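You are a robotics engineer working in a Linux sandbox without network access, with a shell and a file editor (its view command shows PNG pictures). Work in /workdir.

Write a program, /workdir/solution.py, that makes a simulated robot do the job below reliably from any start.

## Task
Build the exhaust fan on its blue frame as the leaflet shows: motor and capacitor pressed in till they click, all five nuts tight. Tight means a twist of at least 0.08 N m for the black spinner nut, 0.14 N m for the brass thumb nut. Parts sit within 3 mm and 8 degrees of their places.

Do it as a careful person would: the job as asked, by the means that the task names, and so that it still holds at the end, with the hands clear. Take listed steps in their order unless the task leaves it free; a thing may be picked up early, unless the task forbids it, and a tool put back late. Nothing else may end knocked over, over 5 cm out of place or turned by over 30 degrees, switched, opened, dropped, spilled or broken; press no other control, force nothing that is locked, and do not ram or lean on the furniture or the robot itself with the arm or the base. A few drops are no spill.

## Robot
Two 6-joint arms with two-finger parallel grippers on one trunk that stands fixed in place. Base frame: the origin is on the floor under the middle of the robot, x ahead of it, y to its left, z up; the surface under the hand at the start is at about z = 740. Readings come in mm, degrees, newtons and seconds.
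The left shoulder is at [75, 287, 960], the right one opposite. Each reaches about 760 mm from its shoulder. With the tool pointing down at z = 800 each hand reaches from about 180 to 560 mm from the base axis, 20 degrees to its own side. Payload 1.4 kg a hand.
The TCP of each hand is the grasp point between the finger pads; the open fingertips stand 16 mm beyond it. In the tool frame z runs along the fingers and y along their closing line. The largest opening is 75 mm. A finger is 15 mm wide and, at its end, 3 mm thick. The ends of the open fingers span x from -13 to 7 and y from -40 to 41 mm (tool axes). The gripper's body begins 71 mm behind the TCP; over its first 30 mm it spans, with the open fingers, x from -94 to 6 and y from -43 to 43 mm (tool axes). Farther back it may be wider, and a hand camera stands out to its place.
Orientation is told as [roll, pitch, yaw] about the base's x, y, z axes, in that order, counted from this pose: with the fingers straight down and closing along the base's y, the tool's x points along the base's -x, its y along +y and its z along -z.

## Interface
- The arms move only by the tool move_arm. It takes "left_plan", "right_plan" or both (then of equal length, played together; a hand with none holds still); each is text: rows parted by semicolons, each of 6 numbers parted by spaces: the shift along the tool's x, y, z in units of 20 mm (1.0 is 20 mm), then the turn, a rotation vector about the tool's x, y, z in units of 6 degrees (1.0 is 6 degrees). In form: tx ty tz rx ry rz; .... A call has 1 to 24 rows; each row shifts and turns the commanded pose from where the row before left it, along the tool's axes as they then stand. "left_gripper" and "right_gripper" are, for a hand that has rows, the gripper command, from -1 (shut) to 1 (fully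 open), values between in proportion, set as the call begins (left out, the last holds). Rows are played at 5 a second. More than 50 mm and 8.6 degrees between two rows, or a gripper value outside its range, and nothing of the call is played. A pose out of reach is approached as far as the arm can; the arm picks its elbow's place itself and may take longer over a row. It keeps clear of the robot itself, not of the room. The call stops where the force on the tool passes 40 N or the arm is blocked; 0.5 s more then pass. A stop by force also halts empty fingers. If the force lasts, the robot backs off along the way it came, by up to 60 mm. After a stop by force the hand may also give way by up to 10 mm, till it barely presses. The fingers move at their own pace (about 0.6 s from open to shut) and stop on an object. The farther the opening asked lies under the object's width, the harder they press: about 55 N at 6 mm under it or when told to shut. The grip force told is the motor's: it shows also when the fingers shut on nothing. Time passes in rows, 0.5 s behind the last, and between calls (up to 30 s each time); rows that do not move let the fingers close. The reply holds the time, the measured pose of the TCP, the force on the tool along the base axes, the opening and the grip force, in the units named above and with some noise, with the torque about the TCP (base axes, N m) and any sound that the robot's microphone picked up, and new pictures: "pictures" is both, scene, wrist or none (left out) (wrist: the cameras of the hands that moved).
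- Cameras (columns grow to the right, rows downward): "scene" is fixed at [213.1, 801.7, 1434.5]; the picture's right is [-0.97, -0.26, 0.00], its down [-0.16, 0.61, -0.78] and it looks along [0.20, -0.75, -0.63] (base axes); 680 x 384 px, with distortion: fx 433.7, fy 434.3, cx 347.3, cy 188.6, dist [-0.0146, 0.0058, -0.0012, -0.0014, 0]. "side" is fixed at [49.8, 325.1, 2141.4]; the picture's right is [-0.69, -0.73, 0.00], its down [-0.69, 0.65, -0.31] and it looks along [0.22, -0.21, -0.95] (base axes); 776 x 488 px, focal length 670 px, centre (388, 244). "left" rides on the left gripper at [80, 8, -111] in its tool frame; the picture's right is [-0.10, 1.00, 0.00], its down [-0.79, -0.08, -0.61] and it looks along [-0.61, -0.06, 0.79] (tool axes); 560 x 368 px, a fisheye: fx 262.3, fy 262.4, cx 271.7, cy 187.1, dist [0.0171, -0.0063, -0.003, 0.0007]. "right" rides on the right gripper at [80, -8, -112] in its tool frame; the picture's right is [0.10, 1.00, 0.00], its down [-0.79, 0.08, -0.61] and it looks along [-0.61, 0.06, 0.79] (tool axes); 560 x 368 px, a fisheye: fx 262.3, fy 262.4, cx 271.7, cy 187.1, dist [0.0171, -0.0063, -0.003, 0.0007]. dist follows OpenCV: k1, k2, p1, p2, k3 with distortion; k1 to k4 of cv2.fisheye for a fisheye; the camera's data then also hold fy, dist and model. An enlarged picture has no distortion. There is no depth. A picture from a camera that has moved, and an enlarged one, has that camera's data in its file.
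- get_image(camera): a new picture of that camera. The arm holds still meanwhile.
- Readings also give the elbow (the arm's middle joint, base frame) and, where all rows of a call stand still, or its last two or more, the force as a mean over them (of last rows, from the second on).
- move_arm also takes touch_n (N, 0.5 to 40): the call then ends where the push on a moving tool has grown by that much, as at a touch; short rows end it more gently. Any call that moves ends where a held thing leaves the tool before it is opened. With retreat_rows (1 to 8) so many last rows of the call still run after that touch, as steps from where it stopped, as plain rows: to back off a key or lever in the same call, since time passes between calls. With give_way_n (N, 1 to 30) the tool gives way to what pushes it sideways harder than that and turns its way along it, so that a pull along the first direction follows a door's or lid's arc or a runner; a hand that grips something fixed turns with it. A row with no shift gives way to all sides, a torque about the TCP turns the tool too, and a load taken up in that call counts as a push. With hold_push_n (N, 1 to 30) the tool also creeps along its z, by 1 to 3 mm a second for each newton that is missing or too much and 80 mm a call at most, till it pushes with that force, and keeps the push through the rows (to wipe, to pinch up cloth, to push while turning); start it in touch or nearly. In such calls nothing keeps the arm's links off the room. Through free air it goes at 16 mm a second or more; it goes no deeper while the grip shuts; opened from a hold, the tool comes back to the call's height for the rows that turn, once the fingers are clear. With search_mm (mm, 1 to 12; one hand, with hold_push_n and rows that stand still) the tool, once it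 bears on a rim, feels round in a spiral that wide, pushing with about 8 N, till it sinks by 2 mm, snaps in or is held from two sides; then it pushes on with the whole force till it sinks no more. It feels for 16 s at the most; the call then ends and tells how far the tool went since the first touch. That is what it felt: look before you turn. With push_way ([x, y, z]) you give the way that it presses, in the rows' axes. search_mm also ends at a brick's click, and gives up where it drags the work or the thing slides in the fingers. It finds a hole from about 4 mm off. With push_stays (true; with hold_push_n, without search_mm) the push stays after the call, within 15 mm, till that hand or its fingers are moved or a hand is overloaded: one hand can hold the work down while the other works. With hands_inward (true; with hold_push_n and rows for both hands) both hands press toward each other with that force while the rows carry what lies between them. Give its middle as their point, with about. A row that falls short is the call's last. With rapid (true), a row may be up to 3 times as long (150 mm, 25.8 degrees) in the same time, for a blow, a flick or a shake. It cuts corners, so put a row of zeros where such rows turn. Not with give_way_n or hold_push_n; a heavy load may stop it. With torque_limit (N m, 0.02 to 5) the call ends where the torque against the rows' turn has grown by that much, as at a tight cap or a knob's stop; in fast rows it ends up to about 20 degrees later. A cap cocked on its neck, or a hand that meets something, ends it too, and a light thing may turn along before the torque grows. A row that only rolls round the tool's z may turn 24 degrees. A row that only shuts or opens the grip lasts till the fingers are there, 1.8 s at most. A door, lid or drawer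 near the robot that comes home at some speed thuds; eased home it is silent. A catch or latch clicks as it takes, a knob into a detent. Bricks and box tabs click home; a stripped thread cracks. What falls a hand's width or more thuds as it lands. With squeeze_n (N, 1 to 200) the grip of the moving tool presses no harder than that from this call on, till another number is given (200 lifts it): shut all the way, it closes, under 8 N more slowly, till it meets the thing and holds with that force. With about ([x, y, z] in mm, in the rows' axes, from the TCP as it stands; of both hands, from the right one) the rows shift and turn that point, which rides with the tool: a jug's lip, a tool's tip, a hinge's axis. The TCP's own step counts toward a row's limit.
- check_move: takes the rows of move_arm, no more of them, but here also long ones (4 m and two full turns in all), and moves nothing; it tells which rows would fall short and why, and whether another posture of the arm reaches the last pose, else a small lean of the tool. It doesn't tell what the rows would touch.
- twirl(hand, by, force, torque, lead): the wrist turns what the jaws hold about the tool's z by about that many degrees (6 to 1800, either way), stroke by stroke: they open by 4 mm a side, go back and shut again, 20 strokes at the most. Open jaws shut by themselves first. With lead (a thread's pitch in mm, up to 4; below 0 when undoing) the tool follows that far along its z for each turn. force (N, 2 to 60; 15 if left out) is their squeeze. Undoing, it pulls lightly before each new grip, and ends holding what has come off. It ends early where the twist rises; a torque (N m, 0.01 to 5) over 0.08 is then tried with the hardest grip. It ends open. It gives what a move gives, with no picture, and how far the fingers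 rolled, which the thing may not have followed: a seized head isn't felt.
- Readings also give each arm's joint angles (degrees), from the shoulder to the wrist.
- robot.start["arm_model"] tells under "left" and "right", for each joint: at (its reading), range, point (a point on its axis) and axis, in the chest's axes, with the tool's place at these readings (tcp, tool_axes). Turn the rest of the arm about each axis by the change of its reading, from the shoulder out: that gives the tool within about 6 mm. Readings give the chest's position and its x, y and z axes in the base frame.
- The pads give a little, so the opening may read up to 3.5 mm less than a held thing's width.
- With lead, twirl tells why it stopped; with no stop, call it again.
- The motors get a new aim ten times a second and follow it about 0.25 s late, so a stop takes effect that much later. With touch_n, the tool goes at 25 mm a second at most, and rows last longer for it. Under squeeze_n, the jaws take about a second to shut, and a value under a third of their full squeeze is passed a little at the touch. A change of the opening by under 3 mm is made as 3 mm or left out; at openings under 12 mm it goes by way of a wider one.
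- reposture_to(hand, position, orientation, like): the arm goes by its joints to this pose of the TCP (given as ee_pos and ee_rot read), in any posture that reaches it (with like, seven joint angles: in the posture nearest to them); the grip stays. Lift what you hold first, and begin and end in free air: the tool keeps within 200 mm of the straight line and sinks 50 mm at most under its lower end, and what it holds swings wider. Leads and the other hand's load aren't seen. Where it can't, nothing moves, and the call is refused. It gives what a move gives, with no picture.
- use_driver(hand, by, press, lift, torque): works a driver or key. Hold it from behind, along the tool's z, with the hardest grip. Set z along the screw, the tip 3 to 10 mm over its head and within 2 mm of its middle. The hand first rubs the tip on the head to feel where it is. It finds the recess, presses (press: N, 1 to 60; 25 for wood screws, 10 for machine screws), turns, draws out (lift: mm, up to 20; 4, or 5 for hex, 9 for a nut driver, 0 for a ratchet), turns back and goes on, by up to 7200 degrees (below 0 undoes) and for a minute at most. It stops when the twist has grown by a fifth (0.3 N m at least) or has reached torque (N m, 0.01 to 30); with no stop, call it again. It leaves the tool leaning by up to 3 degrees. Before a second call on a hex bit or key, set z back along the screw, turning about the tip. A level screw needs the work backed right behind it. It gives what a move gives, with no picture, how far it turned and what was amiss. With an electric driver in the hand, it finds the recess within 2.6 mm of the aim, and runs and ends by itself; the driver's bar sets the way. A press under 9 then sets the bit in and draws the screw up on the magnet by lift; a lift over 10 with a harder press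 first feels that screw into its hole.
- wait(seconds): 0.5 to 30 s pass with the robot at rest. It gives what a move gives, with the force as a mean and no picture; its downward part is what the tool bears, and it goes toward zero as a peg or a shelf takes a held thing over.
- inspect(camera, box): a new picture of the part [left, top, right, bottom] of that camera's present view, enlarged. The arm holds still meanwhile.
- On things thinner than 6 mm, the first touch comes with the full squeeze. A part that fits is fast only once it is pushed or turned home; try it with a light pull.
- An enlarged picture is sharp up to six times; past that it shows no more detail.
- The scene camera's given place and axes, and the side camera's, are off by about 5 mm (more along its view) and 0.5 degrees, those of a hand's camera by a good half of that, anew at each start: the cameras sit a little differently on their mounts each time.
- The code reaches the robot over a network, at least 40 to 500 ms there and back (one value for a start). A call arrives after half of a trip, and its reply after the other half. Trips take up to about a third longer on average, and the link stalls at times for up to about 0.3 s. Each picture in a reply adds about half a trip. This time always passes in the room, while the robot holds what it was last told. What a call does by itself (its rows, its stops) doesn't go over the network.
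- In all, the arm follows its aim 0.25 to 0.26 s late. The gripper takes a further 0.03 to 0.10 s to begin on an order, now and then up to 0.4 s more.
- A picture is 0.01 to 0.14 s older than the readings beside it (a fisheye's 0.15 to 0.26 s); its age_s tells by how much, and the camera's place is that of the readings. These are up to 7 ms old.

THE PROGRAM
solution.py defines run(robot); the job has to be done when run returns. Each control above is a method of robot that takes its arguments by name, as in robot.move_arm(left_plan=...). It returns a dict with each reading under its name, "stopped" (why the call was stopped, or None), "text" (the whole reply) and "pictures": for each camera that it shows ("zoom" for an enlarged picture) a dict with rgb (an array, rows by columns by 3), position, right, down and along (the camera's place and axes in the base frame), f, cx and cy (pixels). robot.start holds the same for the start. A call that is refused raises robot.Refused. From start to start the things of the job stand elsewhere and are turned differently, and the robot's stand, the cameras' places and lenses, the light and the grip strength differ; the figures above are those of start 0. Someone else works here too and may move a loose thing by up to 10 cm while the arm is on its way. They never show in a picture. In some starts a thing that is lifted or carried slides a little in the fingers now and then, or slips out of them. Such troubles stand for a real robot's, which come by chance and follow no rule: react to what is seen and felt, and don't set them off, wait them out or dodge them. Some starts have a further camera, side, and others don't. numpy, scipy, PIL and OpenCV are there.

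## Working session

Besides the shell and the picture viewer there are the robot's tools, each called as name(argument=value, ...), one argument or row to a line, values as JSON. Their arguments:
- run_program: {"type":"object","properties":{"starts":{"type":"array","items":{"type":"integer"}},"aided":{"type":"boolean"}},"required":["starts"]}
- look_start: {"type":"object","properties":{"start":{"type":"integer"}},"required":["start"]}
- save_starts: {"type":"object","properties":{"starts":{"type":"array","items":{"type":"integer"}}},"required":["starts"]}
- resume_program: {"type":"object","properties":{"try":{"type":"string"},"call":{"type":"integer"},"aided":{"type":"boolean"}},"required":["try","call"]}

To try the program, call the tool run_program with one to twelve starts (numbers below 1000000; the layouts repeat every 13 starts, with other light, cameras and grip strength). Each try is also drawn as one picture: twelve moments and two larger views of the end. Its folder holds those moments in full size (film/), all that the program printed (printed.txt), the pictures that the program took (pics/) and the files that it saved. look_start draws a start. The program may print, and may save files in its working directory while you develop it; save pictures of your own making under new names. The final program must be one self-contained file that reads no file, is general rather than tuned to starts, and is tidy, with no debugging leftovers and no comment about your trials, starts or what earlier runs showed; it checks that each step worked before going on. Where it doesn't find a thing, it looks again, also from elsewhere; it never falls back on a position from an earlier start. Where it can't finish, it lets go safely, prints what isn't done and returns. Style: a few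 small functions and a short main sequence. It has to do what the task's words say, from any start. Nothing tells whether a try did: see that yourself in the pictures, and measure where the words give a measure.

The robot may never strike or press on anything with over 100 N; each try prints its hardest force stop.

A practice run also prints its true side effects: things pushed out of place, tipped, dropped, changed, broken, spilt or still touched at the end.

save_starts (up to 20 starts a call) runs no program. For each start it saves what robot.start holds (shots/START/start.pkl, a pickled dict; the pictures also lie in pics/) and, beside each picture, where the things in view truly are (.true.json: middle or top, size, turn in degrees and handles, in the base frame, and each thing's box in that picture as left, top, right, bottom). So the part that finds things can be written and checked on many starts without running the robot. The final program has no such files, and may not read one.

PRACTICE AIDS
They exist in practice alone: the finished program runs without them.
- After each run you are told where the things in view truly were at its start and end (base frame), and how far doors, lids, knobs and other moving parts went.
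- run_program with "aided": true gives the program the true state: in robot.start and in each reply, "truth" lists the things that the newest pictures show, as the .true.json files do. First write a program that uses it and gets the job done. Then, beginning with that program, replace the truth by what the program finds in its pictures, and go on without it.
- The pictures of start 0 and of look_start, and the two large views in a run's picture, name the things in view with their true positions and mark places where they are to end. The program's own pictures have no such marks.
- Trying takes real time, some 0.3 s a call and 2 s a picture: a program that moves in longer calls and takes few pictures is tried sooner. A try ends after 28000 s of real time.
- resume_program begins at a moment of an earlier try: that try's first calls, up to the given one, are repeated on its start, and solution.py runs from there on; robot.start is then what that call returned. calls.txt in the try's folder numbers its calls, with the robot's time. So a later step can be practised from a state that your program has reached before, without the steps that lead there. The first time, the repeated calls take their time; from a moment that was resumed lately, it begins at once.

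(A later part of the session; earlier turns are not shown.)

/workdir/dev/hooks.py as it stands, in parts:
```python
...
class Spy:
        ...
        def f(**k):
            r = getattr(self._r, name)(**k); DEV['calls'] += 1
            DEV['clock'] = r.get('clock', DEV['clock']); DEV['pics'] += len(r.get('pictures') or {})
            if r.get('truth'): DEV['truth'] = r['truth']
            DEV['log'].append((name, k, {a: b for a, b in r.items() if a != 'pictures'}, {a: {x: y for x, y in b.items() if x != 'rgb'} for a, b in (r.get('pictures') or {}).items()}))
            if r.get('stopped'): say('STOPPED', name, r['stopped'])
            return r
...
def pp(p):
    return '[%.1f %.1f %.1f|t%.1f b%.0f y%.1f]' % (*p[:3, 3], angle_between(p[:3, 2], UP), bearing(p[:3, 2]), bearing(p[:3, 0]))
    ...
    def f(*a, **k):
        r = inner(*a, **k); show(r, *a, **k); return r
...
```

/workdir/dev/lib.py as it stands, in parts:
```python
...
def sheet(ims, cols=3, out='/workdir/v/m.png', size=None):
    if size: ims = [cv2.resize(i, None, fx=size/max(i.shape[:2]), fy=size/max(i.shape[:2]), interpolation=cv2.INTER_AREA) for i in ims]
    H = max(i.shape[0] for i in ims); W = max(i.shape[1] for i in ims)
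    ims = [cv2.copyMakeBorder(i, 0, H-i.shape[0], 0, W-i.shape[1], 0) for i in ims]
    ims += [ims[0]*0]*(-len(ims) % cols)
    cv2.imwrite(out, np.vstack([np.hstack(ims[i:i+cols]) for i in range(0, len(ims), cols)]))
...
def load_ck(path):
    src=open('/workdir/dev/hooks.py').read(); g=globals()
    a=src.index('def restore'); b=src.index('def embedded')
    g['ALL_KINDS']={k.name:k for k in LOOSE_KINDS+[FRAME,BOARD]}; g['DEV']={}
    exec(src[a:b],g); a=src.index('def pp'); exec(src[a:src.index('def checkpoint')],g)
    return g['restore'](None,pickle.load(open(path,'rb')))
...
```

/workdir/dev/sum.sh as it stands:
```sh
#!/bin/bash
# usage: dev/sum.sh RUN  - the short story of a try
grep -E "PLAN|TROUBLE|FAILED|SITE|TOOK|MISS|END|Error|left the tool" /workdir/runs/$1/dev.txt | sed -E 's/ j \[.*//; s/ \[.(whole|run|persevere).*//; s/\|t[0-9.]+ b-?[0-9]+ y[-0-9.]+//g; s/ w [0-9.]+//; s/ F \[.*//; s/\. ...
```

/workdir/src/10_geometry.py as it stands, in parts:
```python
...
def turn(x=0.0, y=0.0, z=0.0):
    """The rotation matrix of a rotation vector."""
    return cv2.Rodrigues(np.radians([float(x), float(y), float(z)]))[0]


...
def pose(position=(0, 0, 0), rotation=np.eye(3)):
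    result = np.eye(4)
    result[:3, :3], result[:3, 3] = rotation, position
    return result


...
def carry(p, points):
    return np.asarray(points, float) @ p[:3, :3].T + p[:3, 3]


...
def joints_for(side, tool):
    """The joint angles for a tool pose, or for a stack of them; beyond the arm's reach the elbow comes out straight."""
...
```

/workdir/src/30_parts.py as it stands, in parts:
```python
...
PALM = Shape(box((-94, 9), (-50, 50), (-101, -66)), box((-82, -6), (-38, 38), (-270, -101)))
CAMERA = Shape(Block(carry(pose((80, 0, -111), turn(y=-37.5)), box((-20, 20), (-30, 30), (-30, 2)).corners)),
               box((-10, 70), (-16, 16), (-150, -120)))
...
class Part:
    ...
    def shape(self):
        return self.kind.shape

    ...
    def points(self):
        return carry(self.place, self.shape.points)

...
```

View /workdir/runs/042_start4/film.png

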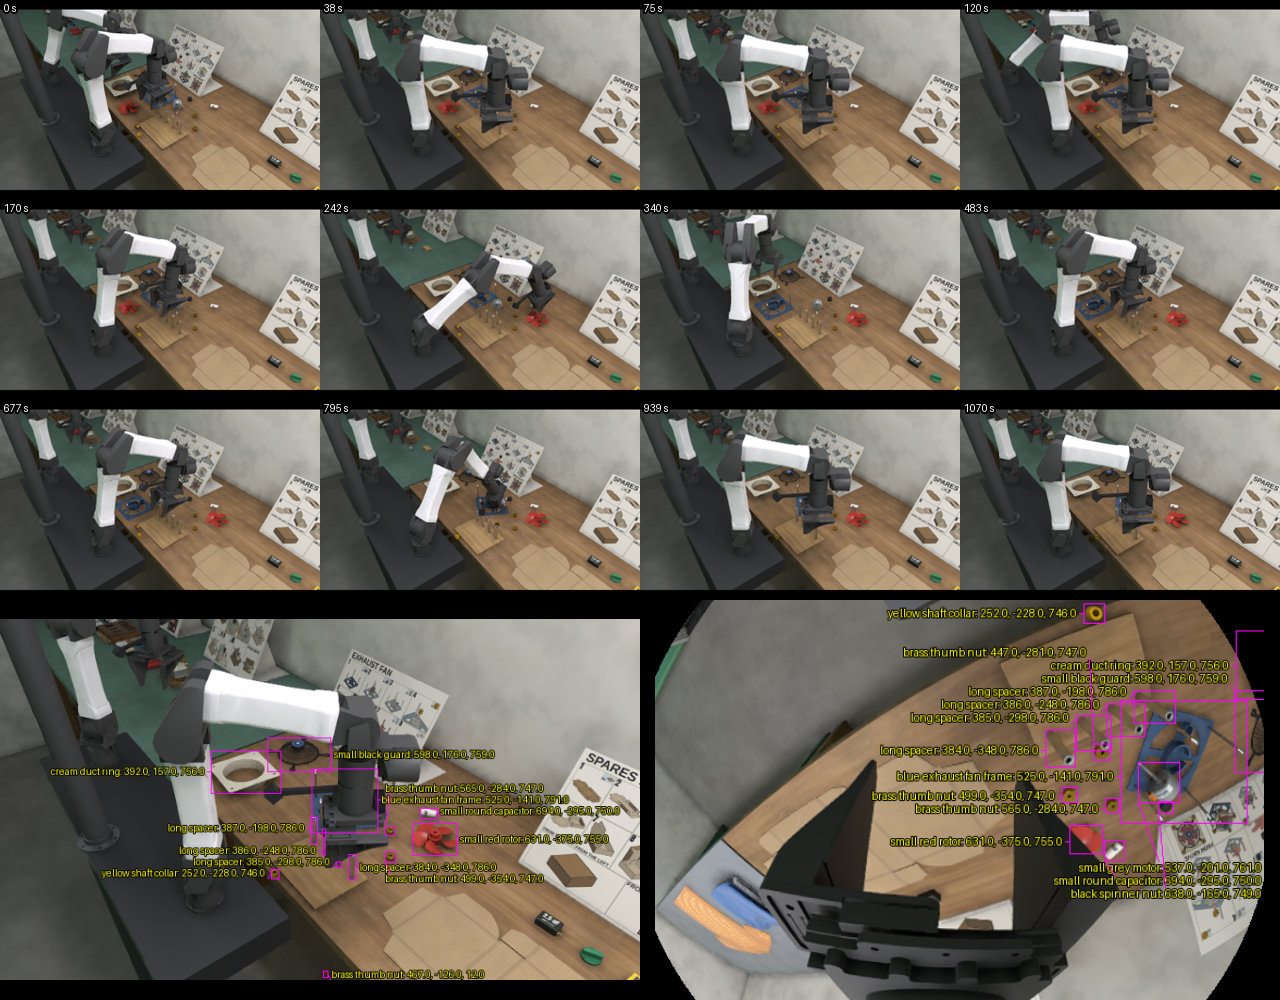

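```bash
cd /workdir && sed -n '200,282p' runs/042_start4/dev.txt | grep -v "examine [^m]" | cut -c1-230; cat dev/log.py; python3 dev/log.py 042_start4 368 380 0 | cut -c1-250
```

```text
      spacer [288.4 -1.5 746.9|t89.8 b-7 y-59.9] 
      board [368.1 -253.0 737.8|t0.4 b13 y1.8]
 516.7 #270 DONE finding the parts again [([357.0, -26.0, 791.0], -2.0, 0)]
 516.7 #270 CHECKPOINT j5
 516.7 #270 JOB 5 motor
 516.7 #270 PLAN motor right via [546.8 -147.2 765.0|t90.2 b-130 y-40.6] -> [576.0 -178.0 765.2|t90.2 b180 y-90.4] w 7.9 lean 16 -> 16 j [ 11.  51.  78.  41.  12. -35.] [12. 50. 81. 33. -0. 16.]
 525.2 #274   examine motor mark 0.72 [541.9 -151.0 762.5|t89.8 b-130 y-39.9] moved [-4.9 -3.8 -2.5 -0.4  0.1  0.1]
 534.7 #280   examine motor mark 0.64 [542.1 -150.8 763.1|t89.9 b-130 y-40.1] moved [ 0.2  0.1 -1.7  0.1  0.1 -0.2]
 541.7 #283   sink 3 left [ 0.09  0.   -1.03 -0.18  0.2  -0.46]
 546.0 #286   picked motor width 7.5 force [-1.1  0.  -6.6] held [-57.65  -0.    24.06] nominal [-57.96  -0.    22.83]
 551.5 #287 STOPPED move_arm stopped in row 19 (right hand): the held thing left the tool; the commanded pose is now the measured one
 551.5 #287 TROUBLE the right arm was stopped on its way: stopped in row 19 (right hand): the held thing left the tool; the commanded pose is now the measured one ['persevere', 'persevere', 'install', 'put_in', 'fetch', 'set_down'
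 566.5 #294   frame share 0.84 moved [ 0.7 -1.8  0.1 -0.  -0.  -0.1] [349.7 -19.5 740.1|t0.0 b155 y-0.1] [([357.0, -26.0, 791.0], -2.0, 0)]
 566.5 #295   frame share 0.85 moved [ 0.1  0.1  0.  -0.   0.   0. ] [349.7 -19.4 740.1|t0.1 b116 y-0.1] [([357.0, -26.0, 791.0], -2.0, 0)]
 576.5 #302   examine motor mark 0.29 [342.2 22.4 766.1|t89.8 b-94 y174.2] 
 576.5 #303   examine motor mark 0.35 [566.0 218.1 765.3|t90.7 b-48 y-137.9] 
 607.6 #309   examine motor mark 0.32 [719.1 258.0 764.0|t89.7 b-92 y-1.9] 
 621.9 #315   examine motor mark 0.77 [493.2 -62.9 765.9|t90.6 b-159 y-68.1] 
 705.3 #355 TOOK STOCK [349.7 -19.4 740.1|t0.1 b116 y-0.1] lacking []
 705.3 #355 PLAN motor right via [493.3 -63.4 765.3|t90.6 b-159 y-68.1] -> [530.0 -178.0 740.0|t0.0 b0 y120.0] w 7.9 lean 46 -> 45 j [ 32.  31. 130. -27. -12.   8.] [-5. 62. 69. 52. 44. 86.]
 713.5 #359   examine motor mark 0.70 [490.5 -64.2 763.7|t90.3 b-160 y-69.2] moved [-2.8 -0.8 -1.6 -2.  -0.5 -0.8]
 723.6 #363   examine motor mark 0.52 [489.3 -63.3 763.2|t90.3 b-159 y-69.0] moved [-1.2  0.9 -1.9  0.1  0.1  0.3]
 723.6 #363   examine motor mark 0.52 [489.3 -63.3 763.2|t90.3 b-159 y-69.0] moved [-1.2  0.9  3.1  0.1  0.1  0.3]
 723.6 #363   examine motor mark 0.23 [473.1 -68.7 770.5|t90.6 b-159 y111.4] moved [-17.4  -4.5   0.4 149.6  56.2   1.5]
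 745.5 #367   sink 4 left [-0.3  -0.33 -0.85 -0.24  0.29  0.29]
 749.8 #370   picked motor width 9.9 force [  1.   -0.3 -12.8] held [-41.25   0.    50.29] nominal [-42.43   0.    49.73]
 759.4 #374   load share 0.43 held [-49.03   0.28  33.97] [-80.46 -20.94 130.24] width 7.1
 767.9 #378 TROUBLE something is in the way of the right hand ['install', 'put_in', 'fetch', 'set_down', 'sink_traced', 'sink_to', 'nudge']
 780.5 #384   load share 0.38 held [-47.86   0.3   40.71] [-72.82 -18.93 133.89] width 7.1
 790.9 #390   sink 6 left [-0.71  0.41 -1.07  0.54  0.37  0.04]
 792.4 #391 STOPPED move_arm stopped in row 4 (right hand): the force on the tool changed by as much as was asked; the commanded pose now lies on the row's line, as far along as the tool got
 798.7 #396   examine motor mark 0.13 [573.4 -162.5 766.0|t90.0 b-159 y-68.9] moved [  0.4  -0.7   0.9 -97.6 -37.1   0.1]
 798.7 #396   examine motor mark 0.14 [580.9 -159.9 759.9|t90.1 b-158 y-67.9] moved [  7.8   1.9  -0.2 -89.1 -34.8   0.9]
 798.7 #396   examine motor mark 0.20 [569.8 -162.0 769.5|t90.4 b-156 y-67.0] moved [ -3.2  -0.2  -0.6 -99.7 -40.6   1.4]
 798.7 #396 TROUBLE the motor did not stay where it was put ['run', 'persevere', 'persevere', 'take_stock', 'free_hand', 'set_down']
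 818.6 #400 TROUBLE the frame is not where it was ['run', 'persevere', 'persevere', 'take_stock', 'find_frame', 'follow_frame', 'follow_frame']
import sys,pickle,numpy as np
np.set_printoptions(precision=1,suppress=True,linewidth=200)
run,a,b=sys.argv[1],int(sys.argv[2]),int(sys.argv[3]); off=int(sys.argv[4]) if len(sys.argv)>4 else 0
L=pickle.load(open(f'runs/{run}/log.pkl','rb'))
for i,(n,k,r,p) in enumerate(L,1+off):
    if a<=i<=b:
        s='left' if 'left_plan' in k or k.get('camera')=='left' or k.get('hand')=='left' else 'right'
        o={x:y for x,y in k.items() if not x.endswith('plan')}
        if n=='move_arm':
            rows=np.array([[float(v) for v in q.split()] for q in k[s+'_plan'].split(';')]); o['n']=len(rows); o['sum']=(rows.sum(0)*[20,20,20,6,6,6]).round(1).tolist()
        if s+'_ee_pos' in r: print(i,r['clock'],n[:5],s[0],o,r[s+'_ee_pos'],r[s+'_ee_rot'],'F',r[s+'_ft_force'],'T',r[s+'_wrist_torque'],'w',r[s+'_width'],r['stopped'] or '')
        else: print(i,n,o,[(q['position'],q.get('age_s')) for q in p.values()])
        ex=[l for l in r['text'].split('\n') if l and not l.startswith(('left_','right_','chest','clock','truth')) and 'it has an f' not in l and 'joints allow' not in l]
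        if ex: print('     ',' | '.join(ex)[:500])
368 746.7 move_ r {'right_gripper': -1.0, 'n': 1, 'sum': [0.0, 0.0, 0.0, 0.0, 0.0, 0.0]} [435.1, -94.1, 771.6] [-7.4, -46.2, 23.2] F [1.8, 1.1, 1.0] T [-0.31, 0.19, -0.02] w 9.9 
369 747.7 move_ r {'n': 1, 'sum': [0.0, 0.0, 0.0, 0.0, 0.0, 0.0]} [435.1, -94.1, 771.6] [-7.5, -46.2, 23.3] F [2.3, 1.1, 1.6] T [-0.33, 0.17, -0.03] w 9.9 
370 749.8 move_ r {'n': 6, 'sum': [-28.5, -3.6, -27.8, -0.0, 0.0, 0.0]} [422.6, -104.3, 796.6] [-9.3, -42.0, 24.7] F [1.0, -0.3, -12.8] T [-0.24, -0.29, 0.01] w 9.9 
371 755.4 move_ r {'n': 24, 'sum': [-202.8, 4.7, -134.8, -11.8, 51.5, 107.9]} [522.3, -184.0, 951.1] [13.9, 32.2, -72.8] F [-11.9, 1.2, -9.4] T [-0.27, -0.15, 0.01] w 7.5 
      heard: thud, thud
372 758.0 move_ r {'n': 9, 'sum': [-97.1, 14.2, 67.8, -0.1, 6.5, 14.4]} [542.7, -191.3, 851.7] [2.6, 45.6, -90.4] F [-2.9, 0.1, -0.1] T [0.09, -0.01, 0.04] w 7.1 
      heard: thud, thud
373 759.4 wait r {'seconds': 0.5} [542.8, -191.1, 851.8] [2.9, 45.7, -90.1] F [-2.4, 0.4, -0.4] T [0.11, -0.04, 0.01] w 7.1 
374 inspect {'camera': 'right', 'box': [212, 122, 323, 233]} [(array([ 529.3, -215.4,  987. ]), 0.2)]
375 764.8 move_ r {'n': 4, 'sum': [-23.1, -4.1, 13.9, 1.5, 8.4, 0.9]} [539.8, -195.0, 817.7] [0.2, 52.1, -91.7] F [2.7, 0.6, -2.8] T [-0.17, 0.08, -0.06] w 7.1 
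376 765.8 move_ r {'n': 1, 'sum': [-7.7, -2.6, 3.2, 0.7, 5.2, 0.4]} [539.2, -196.7, 810.7] [-0.7, 57.2, -92.4] F [-10.1, 3.3, 1.3] T [-0.19, -0.01, 0.0] w 7.1 
377 766.9 move_ r {'n': 1, 'sum': [-4.1, -2.8, 1.3, 0.5, 2.6, 0.4]} [536.7, -197.0, 809.1] [-0.9, 60.7, -92.3] F [-9.6, 3.4, 1.9] T [-0.14, -0.04, -0.02] w 7.1 
378 767.9 move_ r {'n': 1, 'sum': [-3.2, -1.3, 0.8, 0.3, 0.9, 0.5]} [535.7, -197.1, 809.7] [-1.5, 61.7, -92.5] F [-7.6, 1.8, 6.6] T [-0.86, -0.06, -0.17] w 7.1 
379 769.3 wait r {'seconds': 0.5} [535.1, -197.8, 810.8] [-0.6, 62.7, -91.9] F [2.3, -3.9, 4.6] T [-1.13, -0.13, -0.09] w 7.1 
380 770.6 wait r {'seconds': 0.5} [535.1, -197.8, 810.9] [-0.5, 62.7, -91.9] F [1.2, -3.2, 4.3] T [-0.99, -0.16, -0.1] w 7.1 
```

```bash
cd /workdir && dev/sum.sh 042_start11 150 | grep -v "STOPPED" | head -50; grep -n -B7 -A6 "TROUBLE the frame is not" runs/042_start11/dev.txt | cut -c1-220
```

```text
 265 #128 SITE [325 60 740]
 265 #128 PLAN rotor right final [268 85 740] -> [466 -320 740] lean 0 -> 0
 313 #157 PLAN frame left final [471 56 740] -> [325 60 740] lean 5 -> 5
 609 #309 PLAN motor right via [671 -258 764] -> [476 -42 740] lean 50 -> 40
 669 #342 PLAN motor right final [476 -52 740] -> [324 59 745] lean 0 -> 0
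 730 #369   LOWER MISS rel [ 2  2 13] [ 0 -0 -0]
 753 #386 PLAN capacitor right final [284 -323 750] -> [310 9 746] lean 35 -> 55
 823 #416 TROUBLE the frame is not where it was
 948 #483 TOOK STOCK [323 61 740] lacking []
 948 #483 PLAN capacitor right final [325 -306 750] -> [310 10 745] lean 40 -> 50
 997 #510   LOWER MISS rel [ 1  2 10] [ 0 -0  0]
1012 #519   LOWER MISS rel [9.  2 7. ] [ 0 -2  1]
1034 #527   LOWER MISS rel [ 9  0 12. ] [-0 -3.   1]
1044 #533   LOWER MISS rel [ 8  3 13] [ 0 -2  1]
1058 #539   LOWER MISS rel [ 5  1 13. ] [ 0 -1  0]
1068 #545   LOWER MISS rel [-2 -4 12] [ 0  0 -2. ]
1081 #551   LOWER MISS rel [-3 -1 15] [ 0  1.  -1]
1094 #557   LOWER MISS rel [-0 -2 18. ] [ 0 -0.  -1]
1107 #563   LOWER MISS rel [ 0 -1 21] [ 1.  -0 -1]
1120 #569   LOWER MISS rel [-0 -0 19] [ 1 -0 -1]
1133 #575   LOWER MISS rel [ 2.  -1 19] [ 0 -0 -1. ]
1145 #581   LOWER MISS rel [-0 -2 18] [ 1 -0 -1]
1147 #582 TROUBLE the capacitor does not go in
1339 #680 TOOK STOCK [324 62 740] lacking []
1339 #680 PLAN capacitor right final [328 -307 750] -> [311 11 745] lean 40 -> 50
1392 #711   LOWER MISS rel [ 4  0 11] [ 0 -1  0]
1412 #721   LOWER MISS rel [21  1  7. ] [-0 -6  3. ]
1425 #727   LOWER MISS rel [ 1  1 10] [ 0 -0  0]
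1456 #747 TROUBLE the capacitor stands too high ['<module>', 'run', 'whole', 'run', 'persevere', 'persevere', 'install', 'make_fast']
1610 #830 TOOK STOCK [324 62 740] lacking []
1620 #834 TROUBLE the capacitor is not in its place ['<module>', 'run', 'whole', 'run', 'persevere', 'persevere', 'install', 'height_seen']
1850 #953 TOOK STOCK [324 62 740] lacking ['capacitor']
1850 #953 TROUBLE no capacitor was found ['<module>', 'run', 'whole', 'run', 'persevere', 'persevere', 'install', 'put_in']
1850 #953 FAILED capacitor [([313.0, 21.0, 774], -112.0, 58), ([325.0, 66.0, 791], -104.0, 0)]
1855 #955 END pics 343 real 1819 cpu 363
210- 778.2 #399   sink 4 left [-0.55 -0.03 -1.05 -0.02  0.18  0.13]
211- 782.7 #402   picked capacitor width 19.1 force [ 3.  -2.5 -3.7] held [24.44  0.   30.57] nominal [24.57  0.   29.51]
212- 788.3 #407   load share 0.69 held [24.98  0.07 30.54] [ 0.18 55.3   0.02] width 19.1
213- 788.3 #407   frame share 0.85 moved [-7.9 -2.4 -2.  -0.4  1.   0.3] [316.7 57.9 739.3|t1.0 b16 y-104.8] [([325.0, 66.0, 791.0], -104.0, 0)]
214- 812.2 #411   rehearse off [163.4 -21.6 164.6  18.7  32.7 -30.5] trail [  71.2    -7.58   70.9  -142.33    3.24  -71.88]
215- 822.4 #413   rehearse off [216.1  24.9 206.3  15.6  -1.4  -9.5] trail [  87.71  -14.83  127.24 -177.3    -9.35  -79.66]
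216- 823.8 #416   load share 0.68 held [24.63  0.06 31.1 ] [ 0.1  55.45  0.07] width 19.1
217: 823.8 #416 TROUBLE the frame is not where it was ['persevere', 'persevere', 'install', 'put_in', 'insert', 'sight_work', 'follow_frame', 'follow_frame']
218- 837.5 #421   load share 0.65 held [24.74  0.25 30.89] [-0.06 55.67  0.15] width 19.1
219- 842.8 #425   sink 4 left [-0.9   0.84 -0.27 -0.17  0.07  0.21]
220- 844.8 #426 STOPPED move_arm stopped in row 5 (right hand): the force on the tool changed by as much as was asked; the commanded pose now lies on the row's line, as far along as the tool got
221- 850.5 #431   examine capacitor mark 0.69 [326.5 -307.8 749.1|t88.9 b-117 y-67.2] moved [ 7.2  0.5 -1.2 -1.5  0.1  0.4]
222- 850.5 #431   SET DOWN capacitor [326.5 -307.8 749.1|t88.9 b-117 y-67.2] off [ 7.2  0.5 -1.3 -1.5  0.1  0.4]
223- 861.5 #435   frame share 0.82 moved [ 6.8  3.5  0.2  0.   0.1 -0.2] [323.5 61.3 740.2|t0.1 b-17 y-105.0] [([325.0, 66.0, 791.0], -104.0, 0)]
```

```bash
cd /workdir && grep "PLAN capacitor" runs/042_start11/dev.txt | cut -c1-250; python3 dev/log.py 042_start11 402 413 0 | cut -c1-330; sed -n '/#49[0-9] /,/#533 /p' runs/042_start11/dev.txt | grep -v STOPPED | cut -c1-200 | tail -32; cat src/10_geometry.py | sed -n '/SHOULDER/,$p'
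```

```text
 753.8 #386 PLAN capacitor right final [284.8 -323.1 750.0|t89.6 b-28 y35.2] -> [310.9 9.1 746.2|t0.1 b-111 y74.9] w 20.3 lean 35 -> 55 j [-15.  56.  90.  65.   8.  12.] [ 42.  26. 145. -44.  28. -18.]
 948.6 #483 PLAN capacitor right final [325.4 -306.2 750.1|t89.9 b-117 y-52.9] -> [310.1 10.2 745.3|t0.1 b-44 y75.0] w 20.3 lean 40 -> 50 j [-41.  37. 138.  15.  39.  73.] [ 44.  24. 141. -33.  25. -19.]
1339.7 #680 PLAN capacitor right final [328.5 -307.0 750.1|t89.8 b-116 y171.8] -> [311.1 11.2 745.2|t0.2 b-107 y75.1] w 20.3 lean 40 -> 50 j [-40.  37. 136.  17.  39.  73.] [ 44.  25. 141. -34.  25. -20.]
402 782.7 move_ r {'n': 6, 'sum': [21.9, 0.5, -33.4, -0.0, -0.0, 0.0]} [330.3, -333.5, 792.5] [1.1, 32.1, -28.8] F [3.0, -2.5, -3.7] T [0.01, -0.11, 0.08] w 19.1 
403 784.6 move_ r {'n': 24, 'sum': [-9.5, 351.6, -20.9, -26.9, -65.9, -101.7]} [326.7, -333.2, 888.9] [0.9, 32.8, -29.2] F [1.3, -0.7, -2.9] T [-0.01, -0.14, 0.01] w 19.1 
      right hand out of reach, approached as far as the arm can: row 5 (row 5: joint 4 at its end (1 is at the shoulder); short by 7.0 mm and 0.0 degrees)
404 786.9 move_ r {'n': 7, 'sum': [81.1, 12.2, 52.5, -1.3, -2.2, -3.0]} [241.5, -279.6, 882.9] [3.0, 31.4, -25.2] F [4.7, -1.9, -0.4] T [0.0, 0.03, 0.11] w 19.1 
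405 788.3 wait r {'seconds': 0.5} [242.0, -278.8, 882.5] [3.1, 31.4, -25.5] F [4.8, -1.0, -1.2] T [0.0, 0.08, 0.12] w 19.1 
406 inspect {'camera': 'right', 'box': [443, 90, 560, 207]} [(array([ 225.7, -286.1, 1019.4]), 0.242)]
407 inspect {'camera': 'right', 'box': [235, 22, 482, 269]} [(array([ 225.7, -286.1, 1019.4]), 0.23)]
408 797.5 move_ r {'n': 24, 'sum': [-307.9, 304.5, 62.9, -43.5, -60.6, -52.2]} [468.2, -18.2, 979.0] [54.5, -39.8, 1.5] F [2.2, 0.6, -3.0] T [-0.12, 0.04, -0.07] w 19.1 
409 803.2 move_ r {'n': 24, 'sum': [1.7, 2.6, -0.8, -0.6, 0.0, -0.2]} [466.0, -16.3, 981.8] [55.2, -40.2, 1.5] F [6.6, 2.7, 0.6] T [-0.09, 0.07, -0.01] w 19.1 
410 808.9 move_ r {'n': 24, 'sum': [2.9, 4.5, -0.9, -0.8, 0.2, 0.1]} [462.8, -15.3, 982.9] [55.9, -40.0, 1.6] F [7.8, 1.9, 0.5] T [-0.11, 0.03, -0.05] w 19.1 
411 812.2 move_ r {'n': 12, 'sum': [1.5, 2.3, -0.3, -0.3, 0.2, 0.4]} [461.1, -13.0, 985.4] [56.4, -40.0, 1.7] F [1.1, 0.2, -1.3] T [-0.08, -0.04, -0.03] w 19.1 
412 817.9 move_ r {'n': 24, 'sum': [-75.1, -10.4, 41.8, -1.9, -7.2, -40.7]} [517.3, 31.6, 1029.8] [16.6, -71.6, 51.0] F [4.0, 1.1, 0.9] T [-0.06, 0.14, -0.06] w 19.1 
413 822.4 move_ r {'n': 18, 'sum': [0.1, 7.4, 0.3, -1.2, -0.3, 0.1]} [511.1, 34.3, 1027.7] [17.5, -71.5, 51.3] F [8.9, 2.8, 1.3] T [-0.1, 0.12, -0.06] w 19.1 
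 965.4 #493   examine capacitor mark 0.62 [326.1 -307.2 749.1|t89.5 b-117 y-115.0] moved [-0.1  0.5 -0.9  0.   0.1  0.1]
 969.6 #496   sink 3 left [ 0.63  0.8  -0.77  0.24  0.14  0.09]
 974.1 #499   picked capacitor width 18.9 force [ 0.1  0.3 -3.2] held [23.35  0.   32.75] nominal [22.98  0.   31.58]
 984.7 #504   load share 0.65 held [23.64 -0.22 34.47] [ 0.61 50.18 -0.01] width 18.7
 984.7 #504   frame share 0.68 moved [ 0.3 -0.5 -1.2  0.   0.1 -0.1] [324.0 60.9 739.1|t0.3 b-24 y-105.1] [([325.0, 66.0, 791.0], -104.0, 0)]
 988.3 #505   rehearse off [ 0.9 -1.1 -1.2 -0.3 -0.3 -0.5] trail [ 0.31  0.58  0.27 -0.41 -0.1   0.15]
 990.4 #506   rehearse off [ 1.1  0.9  0.5  0.1 -0.2 -0.1] trail [ 0.25  0.52  0.42 -0.27  0.08  0.11]
 991.8 #509   load share 0.66 held [23.72 -0.22 34.3 ] [ 0.61 49.97 -0.01] width 18.7
 991.8 #509   frame share 0.67 moved [ 0.9  0.5 -0.   0.1 -0.2 -0.1] [325.0 61.3 739.1|t0.2 b-74 y-105.2] [([325.0, 66.0, 791.0], -104.0, 0)]
 997.0 #510   RAN IN capacitor entry 13.5 rel [ 1.5  2.3 10.5] [ 0.7 -0.6  0.6] F [ -8.1 -16.7  20. ] strain [-3.1 -1.8 -8.1] w 18.7
 997.0 #510   LOWER MISS rel [ 1.5  2.3 10.5] [ 0.7 -0.6  0.6] F [ -8.1 -16.7  20. ] strain [-3.1 -1.8 -8.1] w 18.7 
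1001.2 #512   rehearse off [-0.7 -0.3 -0.7 -0.1 -0.1 -0.1] trail [0.16 0.54 0.07 0.01 0.21 0.08]
1002.6 #515   load share 0.69 held [23.85 -0.06 34.05] [ 0.39 50.31  0.09] width 18.7
1002.6 #515   frame share 0.69 moved [-0.4 -0.8 -0.1  0.   0.1  0.1] [324.6 60.6 739.0|t0.2 b-52 y-105.1] [([325.0, 66.0, 791.0], -104.0, 0)]
1007.6 #516   RAN IN capacitor entry 13.5 rel [1.1 2.8 9.8] [ 0.6 -0.5  0.6] F [ -4.8 -10.1  20.8] strain [-2.2 -1.6 -7.2] w 18.7
1012.5 #519   LOWER MISS rel [9.  2.9 7. ] [ 0.8 -2.7  1.6] F [ 0.5 -1.8  1.1] strain [-3.8 -7.4 -4.2] w 18.5 
1016.5 #521   rehearse off [-0.4  3.4 -1.6  1.6  0.3  0.8] trail [ 0.57 -0.6  -0.04  2.21 -1.73 -0.16]
1017.9 #524   load share 0.59 held [28.2   0.18 26.77] [ 0.37 63.49  0.07] width 18.5
1017.9 #524   frame share 0.67 moved [-0.3 -0.3  0.3  0.1 -0.1 -0. ] [324.3 60.2 739.3|t0.3 b-79 y-105.2] [([325.0, 65.0, 791.0], -104.0, 0)]
1034.3 #527   RAN IN capacitor entry 13.5 rel [ 9.9  0.3 12. ] [-0.1 -3.   1.1] F [-0.9 -0.8  8.3] strain [-5.3 -9.  -8.7] w 18.5
1034.3 #527   LOWER MISS rel [ 9.9  0.3 12. ] [-0.1 -3.   1.1] F [-0.9 -0.8  8.3] strain [-5.3 -9.  -8.7] w 18.5 
1038.4 #529   rehearse off [-0.8  2.9 -3.4  1.2  0.6  0.5] trail [ 0.47 -1.83  0.35  3.15 -1.62 -0.93]
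1039.8 #532   load share 0.62 held [28.25  0.2  26.74] [ 0.21 64.3   0.17] width 18.5
1039.8 #532   frame share 0.65 moved [ 0.1 -1.1 -1.1 -0.2  0.1 -0.1] [324.3 59.1 738.1|t0.1 b-37 y-105.3] [([325.0, 65.0, 791.0], -104.0, 0)]
1044.9 #533   RAN IN capacitor entry 13.5 rel [ 8.2  3.3 13.1] [ 0.5 -2.6  1.5] F [ -6.4 -12.6   9.4] strain [-1.7 -7.2 -9. ] w 18.5
SHOULDER = {"left": np.array([60.0, 300.0, 960.0]), "right": np.array([60.0, -300.0, 960.0])}
UPPER_ARM, FOREARM, WRIST_LINK, WRIST_TO_TCP = 264.0, (245.0, 0.0, 60.0), 74.03, (44.0, 0.0, 166.3)
JOINT_LOW = np.array([-140, -88, 24, -88, -88, -116])
JOINT_HIGH = np.array([140, 118, 175, 88, 88, 116])


class Trouble(Exception):
    """A step did not work out."""


def norm(v, axis=None):
    return np.linalg.norm(v, axis=axis)


def unit(v):
    return np.asarray(v, float) / (norm(v) + 1e-12)


def wrap(angle, period=360):
    return (angle + period / 2) % period - period / 2


def turn(x=0.0, y=0.0, z=0.0):
    """The rotation matrix of a rotation vector."""
    return cv2.Rodrigues(np.radians([float(x), float(y), float(z)]))[0]


def turn_of(rotation):
    return np.degrees(cv2.Rodrigues(np.ascontiguousarray(rotation[:3, :3]))[0].ravel())


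def angle_between(a, b):
    return np.degrees(np.arccos(np.clip(unit(a) @ unit(b), -1, 1)))


def bearing(v):
    return np.degrees(np.arctan2(v[1], v[0]))


def pose(position=(0, 0, 0), rotation=np.eye(3)):
    result = np.eye(4)
    result[:3, :3], result[:3, 3] = rotation, position
    return result


def inverse(p):
    return pose(-p[:3, :3].T @ p[:3, 3], p[:3, :3].T)


def spun(angle):
    return pose(rotation=turn(z=angle))


def carry(p, points):
    return np.asarray(points, float) @ p[:3, :3].T + p[:3, 3]


def moved(p, change):
    """The pose shifted by change[:3] and turned about its origin by change[3:], if given, in the outer axes."""
    return pose(p[:3, 3] + change[:3], turn(*change[3:]) @ p[:3, :3])


def raised(p, height):
    return moved(p, height * UP)


def change_to(goal, start):
    return np.r_[goal[:3, 3] - start[:3, 3], turn_of(goal[:3, :3] @ start[:3, :3].T)]


def tool_axes(yaw, lean=0.0):
    """Fingers down, leaning toward the bearing yaw; the hand's camera is on the opposite side."""
    return turn(z=yaw) @ turn(y=-lean) @ FINGERS_DOWN


def forward(side, joints):
    a, b, c, d, e, f = joints
    swing = turn(z=a)
    wrist_axes = turn(y=b + c + d - 180)
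    wrist = [20, 0, 0] + turn(y=b)[:, 2] * UPPER_ARM + turn(y=b + c - 90) @ FOREARM - wrist_axes[:, 2] * WRIST_LINK
    axes = swing @ wrist_axes @ turn(x=e) @ FINGERS_DOWN @ turn(z=f)
    return pose(SHOULDER[side] + swing @ wrist + axes @ WRIST_TO_TCP, axes)


def joints_for(side, tool):
    """The joint angles for a tool pose, or for a stack of them; beyond the arm's reach the elbow comes out straight."""
    x, y, z = (tool[..., :3, 3] - tool[..., :3, :3] @ WRIST_TO_TCP - SHOULDER[side]).T
    a = np.arctan2(y, x)
    ahead, left, up = (tool[..., row, :3].T for row in range(3))
    ahead, left = np.cos(a) * ahead + np.sin(a) * left, np.cos(a) * left - np.sin(a) * ahead
    e, pitch = np.arcsin(np.clip(left[2], -1, 1)), np.arctan2(-ahead[2], -up[2])
    f = np.arctan2((ahead[0] * np.sin(pitch) + up[0] * np.cos(pitch)) * np.sin(e) + left[0] * np.cos(e),
                   up[0] * np.sin(pitch) - ahead[0] * np.cos(pitch))
    out, z = np.hypot(x, y) + WRIST_LINK * np.sin(pitch) - 20, z + WRIST_LINK * np.cos(pitch)
    forearm = norm(FOREARM)
    bend = np.arccos(np.clip((out ** 2 + z ** 2 - UPPER_ARM ** 2 - forearm ** 2) / (2 * UPPER_ARM * forearm), -1, 1))
    b = np.arctan2(out, z) - np.arctan2(forearm * np.sin(bend), UPPER_ARM + forearm * np.cos(bend))
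    c = bend + np.arctan2(FOREARM[2], FOREARM[0])
    return np.degrees([a, b, c, pitch + np.pi - b - c, e, f]).T
```

```bash
cd /workdir && python3 - <<'E'
exec(open('/workdir/dev/lib.py').read())
st=pickle.load(open('shots/0/start.pkl','rb'))
for j in st['arm_model']['right']['joints'] if 'joints' in st['arm_model']['right'] else [st['arm_model']['right']]: print(j)
L=pickle.load(open('runs/042_start11/log.pkl','rb'))
b=load_ck('runs/042_start11/'+[f for f in os.listdir('runs/042_start11') if f.endswith('_j6.pkl')][0]); h=b.hands[1]
for i in (402,403,404,510,516,519):
    h.reply=L[i-1][2]; h.angles=joints_for('right',h.reading); print(i,h.angles,h.reply['right_joint angles'])
    t=h.tool
    for nm,sh in (('cam',CAMERA),('palm',PALM)):
        p=carry(t,sh.points); print('   ',nm,p[p[:,2].argmin()], sh.points[p[:,2].argmin()])
h.reply=L[401][2]; aim=h.reading
for r in L[402][1]['right_plan'].split(';')[:8]:
    v=np.array(r.split(),float); aim=aim@pose(v[:3]*20,turn(*v[3:]*6)); print(joints_for('right',aim))
print(pp(b.board.place), h.errors)
E
ls runs/042_start11/film
```

```text
{'at': [26.52, 8.73, 0.0, 85.03, 85.83, 89.6, 25.99], 'range': [[-148.0, 173.0], [-88.0, 118.0], [0.0, 0.0], [2.0, 175.0], [-88.0, 88.0], [2.0, 178.0], [-118.0, 118.0]], 'point': [[60.0, -300.0, -40.9], [77.9, -291.0, 0.0], [77.9, -291.0, 0.0], [113.7, -273.2, 260.9], [336.0, -162.2, 304.8], [371.8, -144.4, 231.1], [336.6, -161.7, 195.5]], 'axis': [[0.0, 0.0, 1.0], [-0.4465, 0.8948, 0.0], [0.0, 0.0, 0.0], [-0.4465, 0.8948, 0.0], [-0.4465, 0.8948, 0.0], [-0.8948, -0.4465, -0.0072], [0.0034, 0.0095, -1.0]], 'slides': [False, False, False, False, False, False, False], 'tcp': [293.0, -160.9, 64.3], 'tool_axes': [[-1.0, -0.0093, -0.0034], [-0.0094, 0.9999, 0.0094], [0.0034, 0.0095, -1.0]]}
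402 [-14.34  51.59  88.84  70.61   8.7   12.36] [-14.3, 51.6, 0.0, 88.8, 70.6, 81.3, 12.4]
    cam [ 380.27 -391.02  889.14] [ -10.  -16. -120.]
    palm [ 399.17 -437.78  796.49] [-94. -50. -66.]
403 [-14.52  40.88  84.23  86.64   8.77  12.45] [-14.5, 40.9, 0.0, 84.3, 86.6, 81.3, 12.4]
    cam [ 378.05 -391.39  984.84] [ -10.  -16. -120.]
    palm [ 395.59 -437.93  891.81] [-94. -50. -66.]
404 [ -7.91  21.92 115.2   72.33  11.81  15.02] [-7.9, 21.9, 0.0, 115.2, 72.3, 78.2, 15.0]
    cam [ 292.94 -335.46  980.32] [ -10.  -16. -120.]
    palm [ 316.08 -379.82  887.45] [-94. -50. -66.]
510 [ 42.84  22.01 140.71 -30.66  27.14 -19.47] [42.8, 22.0, 0.0, 140.7, -30.6, 62.9, -19.5]
    cam [ 302.93 -137.65  782.12] [ 94.65 -30.   -97.24]
    palm [342.94 -67.1  828.31] [  9. -50. -66.]
516 [ 42.88  22.05 141.3  -31.56  27.02 -19.51] [42.9, 22.0, 0.0, 141.2, -31.4, 62.9, -19.6]
    cam [ 302.07 -138.5   780.9 ] [ 94.65 -30.   -97.24]
    palm [341.85 -68.05 827.43] [  9. -50. -66.]
519 [ 42.61  24.3  141.38 -35.74  28.86 -19.35] [42.6, 24.3, 0.0, 141.3, -35.6, 61.1, -19.4]
    cam [ 298.94 -163.02  771.84] [ 114.13  -30.   -122.63]
    palm [344.65 -62.65 821.79] [  9. -50. -66.]
[-14.33  50.13  88.64  73.93   8.7   12.36]
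[-14.33  47.32  88.02  77.46   8.7   12.37]
[-14.33  44.76  86.95  81.18   8.7   12.37]
[-14.33  42.48  85.42  85.09   8.7   12.37]
[-14.32  40.5   83.41  88.     8.71  12.37]
[-12.66  37.93  83.15  85.79   9.85  10.55]
[-9.34 34.69 84.86 82.34 10.98  8.74]
[-6.01 31.58 86.57 78.71 12.12  6.92]
[314.6 -169.7 738.7|t0.1 b16 y-1.0] [-0.99  0.37 -0.14  2.47 -0.81 -2.43  0.81  0.1  -1.42  0.01  0.09  0.03]
00_0s.png
01_44s.png
02_93s.png
03_157s.png
04_265s.png
05_415s.png
06_670s.png
07_824s.png
08_1014s.png
09_1247s.png
10_1535s.png
11_1856s.png
```

```bash
cd /workdir && ls runs/042_start11/o05[0-3]* | head -20; python3 - <<'E'
exec(open('/workdir/dev/lib.py').read())
a=cv2.imread('runs/042_start11/film/08_1014s.png'); print(a.shape)
H,W=a.shape[:2]
a=cv2.resize(a[int(H*.25):int(H*.85),int(W*.25):int(W*.65)],None,fx=2,fy=2,interpolation=cv2.INTER_CUBIC)
a=(255*(a/255.)**0.6).astype(np.uint8)
sheet([a,cv2.imread('runs/042_start11/o0515_frame0.jpg'),cv2.imread('runs/042_start11/o0515_frame1.jpg'),cv2.imread('runs/042_start11/o0524_load.jpg')],2,size=520)
E
```

```text
runs/042_start11/o0504_frame0.jpg
runs/042_start11/o0504_frame1.jpg
runs/042_start11/o0504_load.jpg
runs/042_start11/o0509_frame0.jpg
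runs/042_start11/o0509_frame1.jpg
runs/042_start11/o0509_load.jpg
runs/042_start11/o0515_frame0.jpg
runs/042_start11/o0515_frame1.jpg
runs/042_start11/o0515_load.jpg
runs/042_start11/o0524_frame0.jpg
runs/042_start11/o0524_frame1.jpg
runs/042_start11/o0524_load.jpg
runs/042_start11/o0532_frame0.jpg
runs/042_start11/o0532_frame1.jpg
runs/042_start11/o0532_load.jpg
runs/042_start11/o0538_frame0.jpg
runs/042_start11/o0538_frame1.jpg
runs/042_start11/o0538_load.jpg
(400, 640, 3)
```

View /workdir/v/m.png

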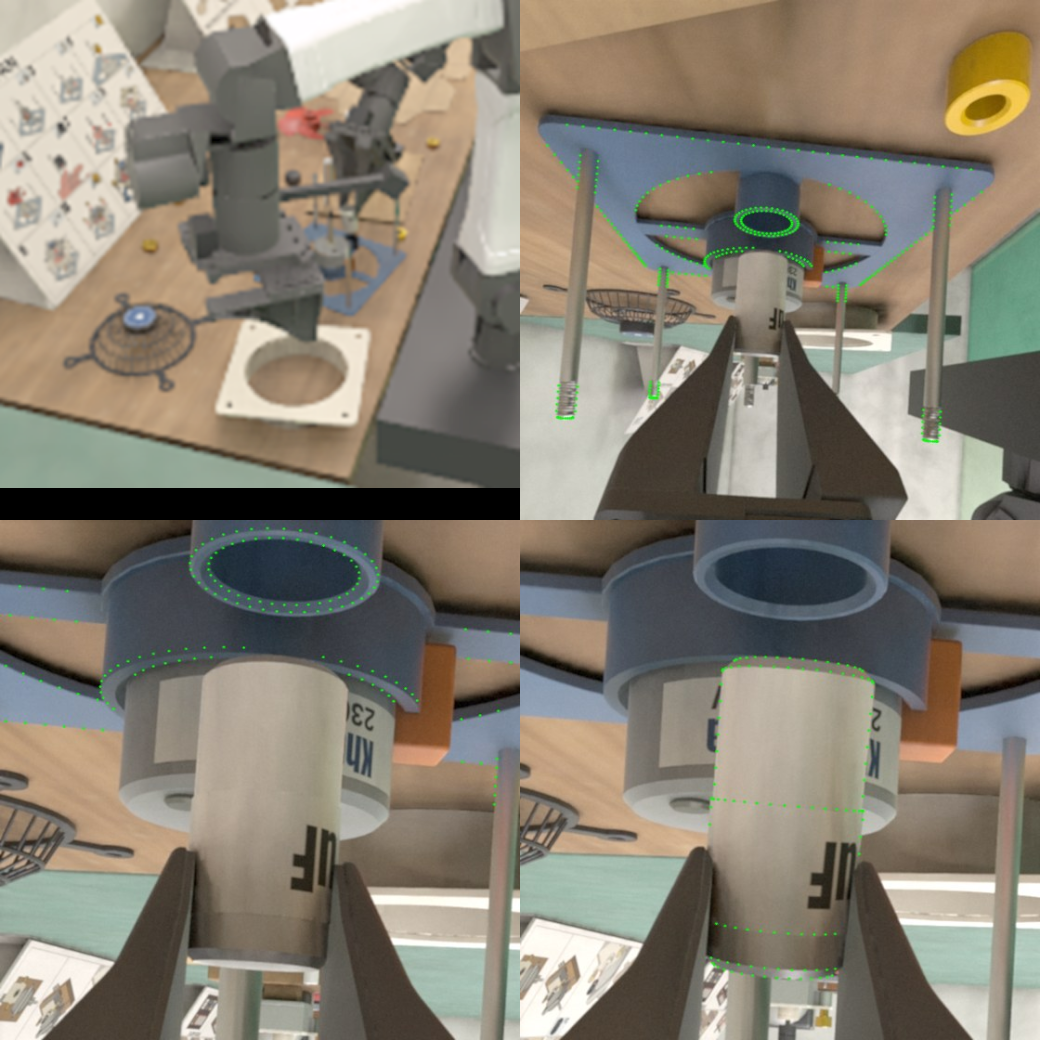

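```bash
cd /workdir && cat > dev/ins.py <<'E'
import re,sys,glob,collections
rows=collections.defaultdict(list)
for d in sys.argv[1:]:
    plan=None; seq=[]
    for l in list(open(d+'/dev.txt'))+[' PLAN end']:
        if ' PLAN ' in l or 'DONE' in l or 'TROUBLE' in l:
            if seq: rows[plan[0]].append('%s %s lean %s j%s: %s'%(d.split('/')[-1][:3]+'/'+d.split('start')[-1],plan[1][0],plan[2],plan[3],' '.join(seq))); seq=[]
        m=re.search(r'PLAN (.+?) (left|right) final.*lean \d+ -> (\d+) j \[.*\] (\[.*\])',l)
        if m: plan=(m[1],m[2],m[3],re.sub(r'\.| +(?= )','',m[4]))
        m=re.search(r'RAN IN.*rel \[\s*(\S+)\s+(\S+)\s+(\S+?)\s*\].* F \[\s*(\S+)\s+(\S+)\s+(\S+?)\s*\]',l)
        if m: last='(%s,%s F%.0f)'%(m[1],m[2],float(m[6]))
        if 'LOWER' in l: seq.append(last+('X' if 'MISS' in l else ''))
for k,v in rows.items():
    n=sum(s.count('(') for s in v); print(k,len(v),'insertions',n,'runs-in')
    for s in v:
        if k in('capacitor','motor') or 'X' in s: print('    ',s[:200])
E
python3 dev/ins.py runs/040_start* runs/041_start* runs/042_start*
```

```text
motor 8 insertions 11 runs-in
     040/1 l lean 0 j[-35 30 109 42 0 -66]: (-0.9,-1.1 F-0)
     040/2 r lean 20 j[ 46 36 97 37 -16 67]: (0.3,-0.6 F12)X (-1.1,0.5 F9)X (1.,0.6 F-0)
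     041/18 r lean 20 j[ 58 59 55 47 13 -39]: (-0.9,1.1 F-0)
     041/22 l lean 0 j[-32 30 108 44 -1 -41]: (0.9,0.7 F0)
     041/7 r lean 15 j[ 49 32 103 30 -6 32]: (-1.2,0.4 F0)
     042/0 l lean 0 j[-46 38 94 46 -1 25]: (-0.7,0.5 F-0)
     042/11 r lean 0 j[ 60 50 73 55 1 -64]: (2.4,2.4 F3)X (0.3,0.7 F-0)
     042/2 l lean 0 j[-36 45 83 55 -2 -88]: (0.5,0.5 F0)
capacitor 8 insertions 22 runs-in
     040/2 l lean 0 j[-45 44 88 50 -2 -47]: (-0.5,0.1 F5)
     041/18 l lean 15 j[-26 29 114 22 8 -18]: (0.7,0.2 F6)
     041/22 l lean 15 j[-32 34 105 41 -16 89]: (-0.3,-1.2 F6)
     041/7 l lean 30 j[-37 24 125 12 -22 52]: (0.7,-0.7 F8)
     042/0 l lean 15 j[-38 39 96 41 -16 83]: (-0.1,-1.1 F6)
     042/11 r lean 50 j[ 44 24 141 -33 25 -19]: (1.5,2.3 F20)X (1.1,2.8 F21)X (9.9,0.3 F8)X (8.2,3.3 F9)X (5.4,1.7 F12)X (-2.1,-4.7 F13)X (-3.2,-1.9 F12)X (-0.4,-2.1 F13)X (0.9,-1.5 F12)X (-0.6,-0.5 F14)X 
     042/11 r lean 50 j[ 44 25 141 -34 25 -20]: (4.1,0.5 F19)X (2.2,3.3 F18)X (1.4,1.9 F13)X (1.5,1.6 F16)
     042/2 r lean 0 j[44 43 89 46 2 46]: (0.1,0.6 F5)
collar 6 insertions 6 runs-in
rotor 6 insertions 6 runs-in
spinner nut 6 insertions 6 runs-in
spacer 24 insertions 28 runs-in
     040/2 l lean 40 j[-22 35 101 31 -39 65]: (0.4,2.3 F12)X (-0.4,2.2 F10)X (0.7,0.1 F11)X (1.8,-0.5 F3)
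     042/2 r lean 15 j[ 32 41 86 40 10 -33]: (0.,3.2 F12)X (-0.6,-0. F2)
duct 6 insertions 6 runs-in
guard 6 insertions 6 runs-in
thumb nut 24 insertions 27 runs-in
     041/22 l lean 1 j[-28 29 99 54 -2 82]: (-3.7,0. F14)X (-2.7,-0.7 F13)X (-0.3,-0.4 F-0)
     042/0 r lean 0 j[59 45 71 62 0 97]: (-1.2,-1. F7)X (0.4,-0.6 F2)
```

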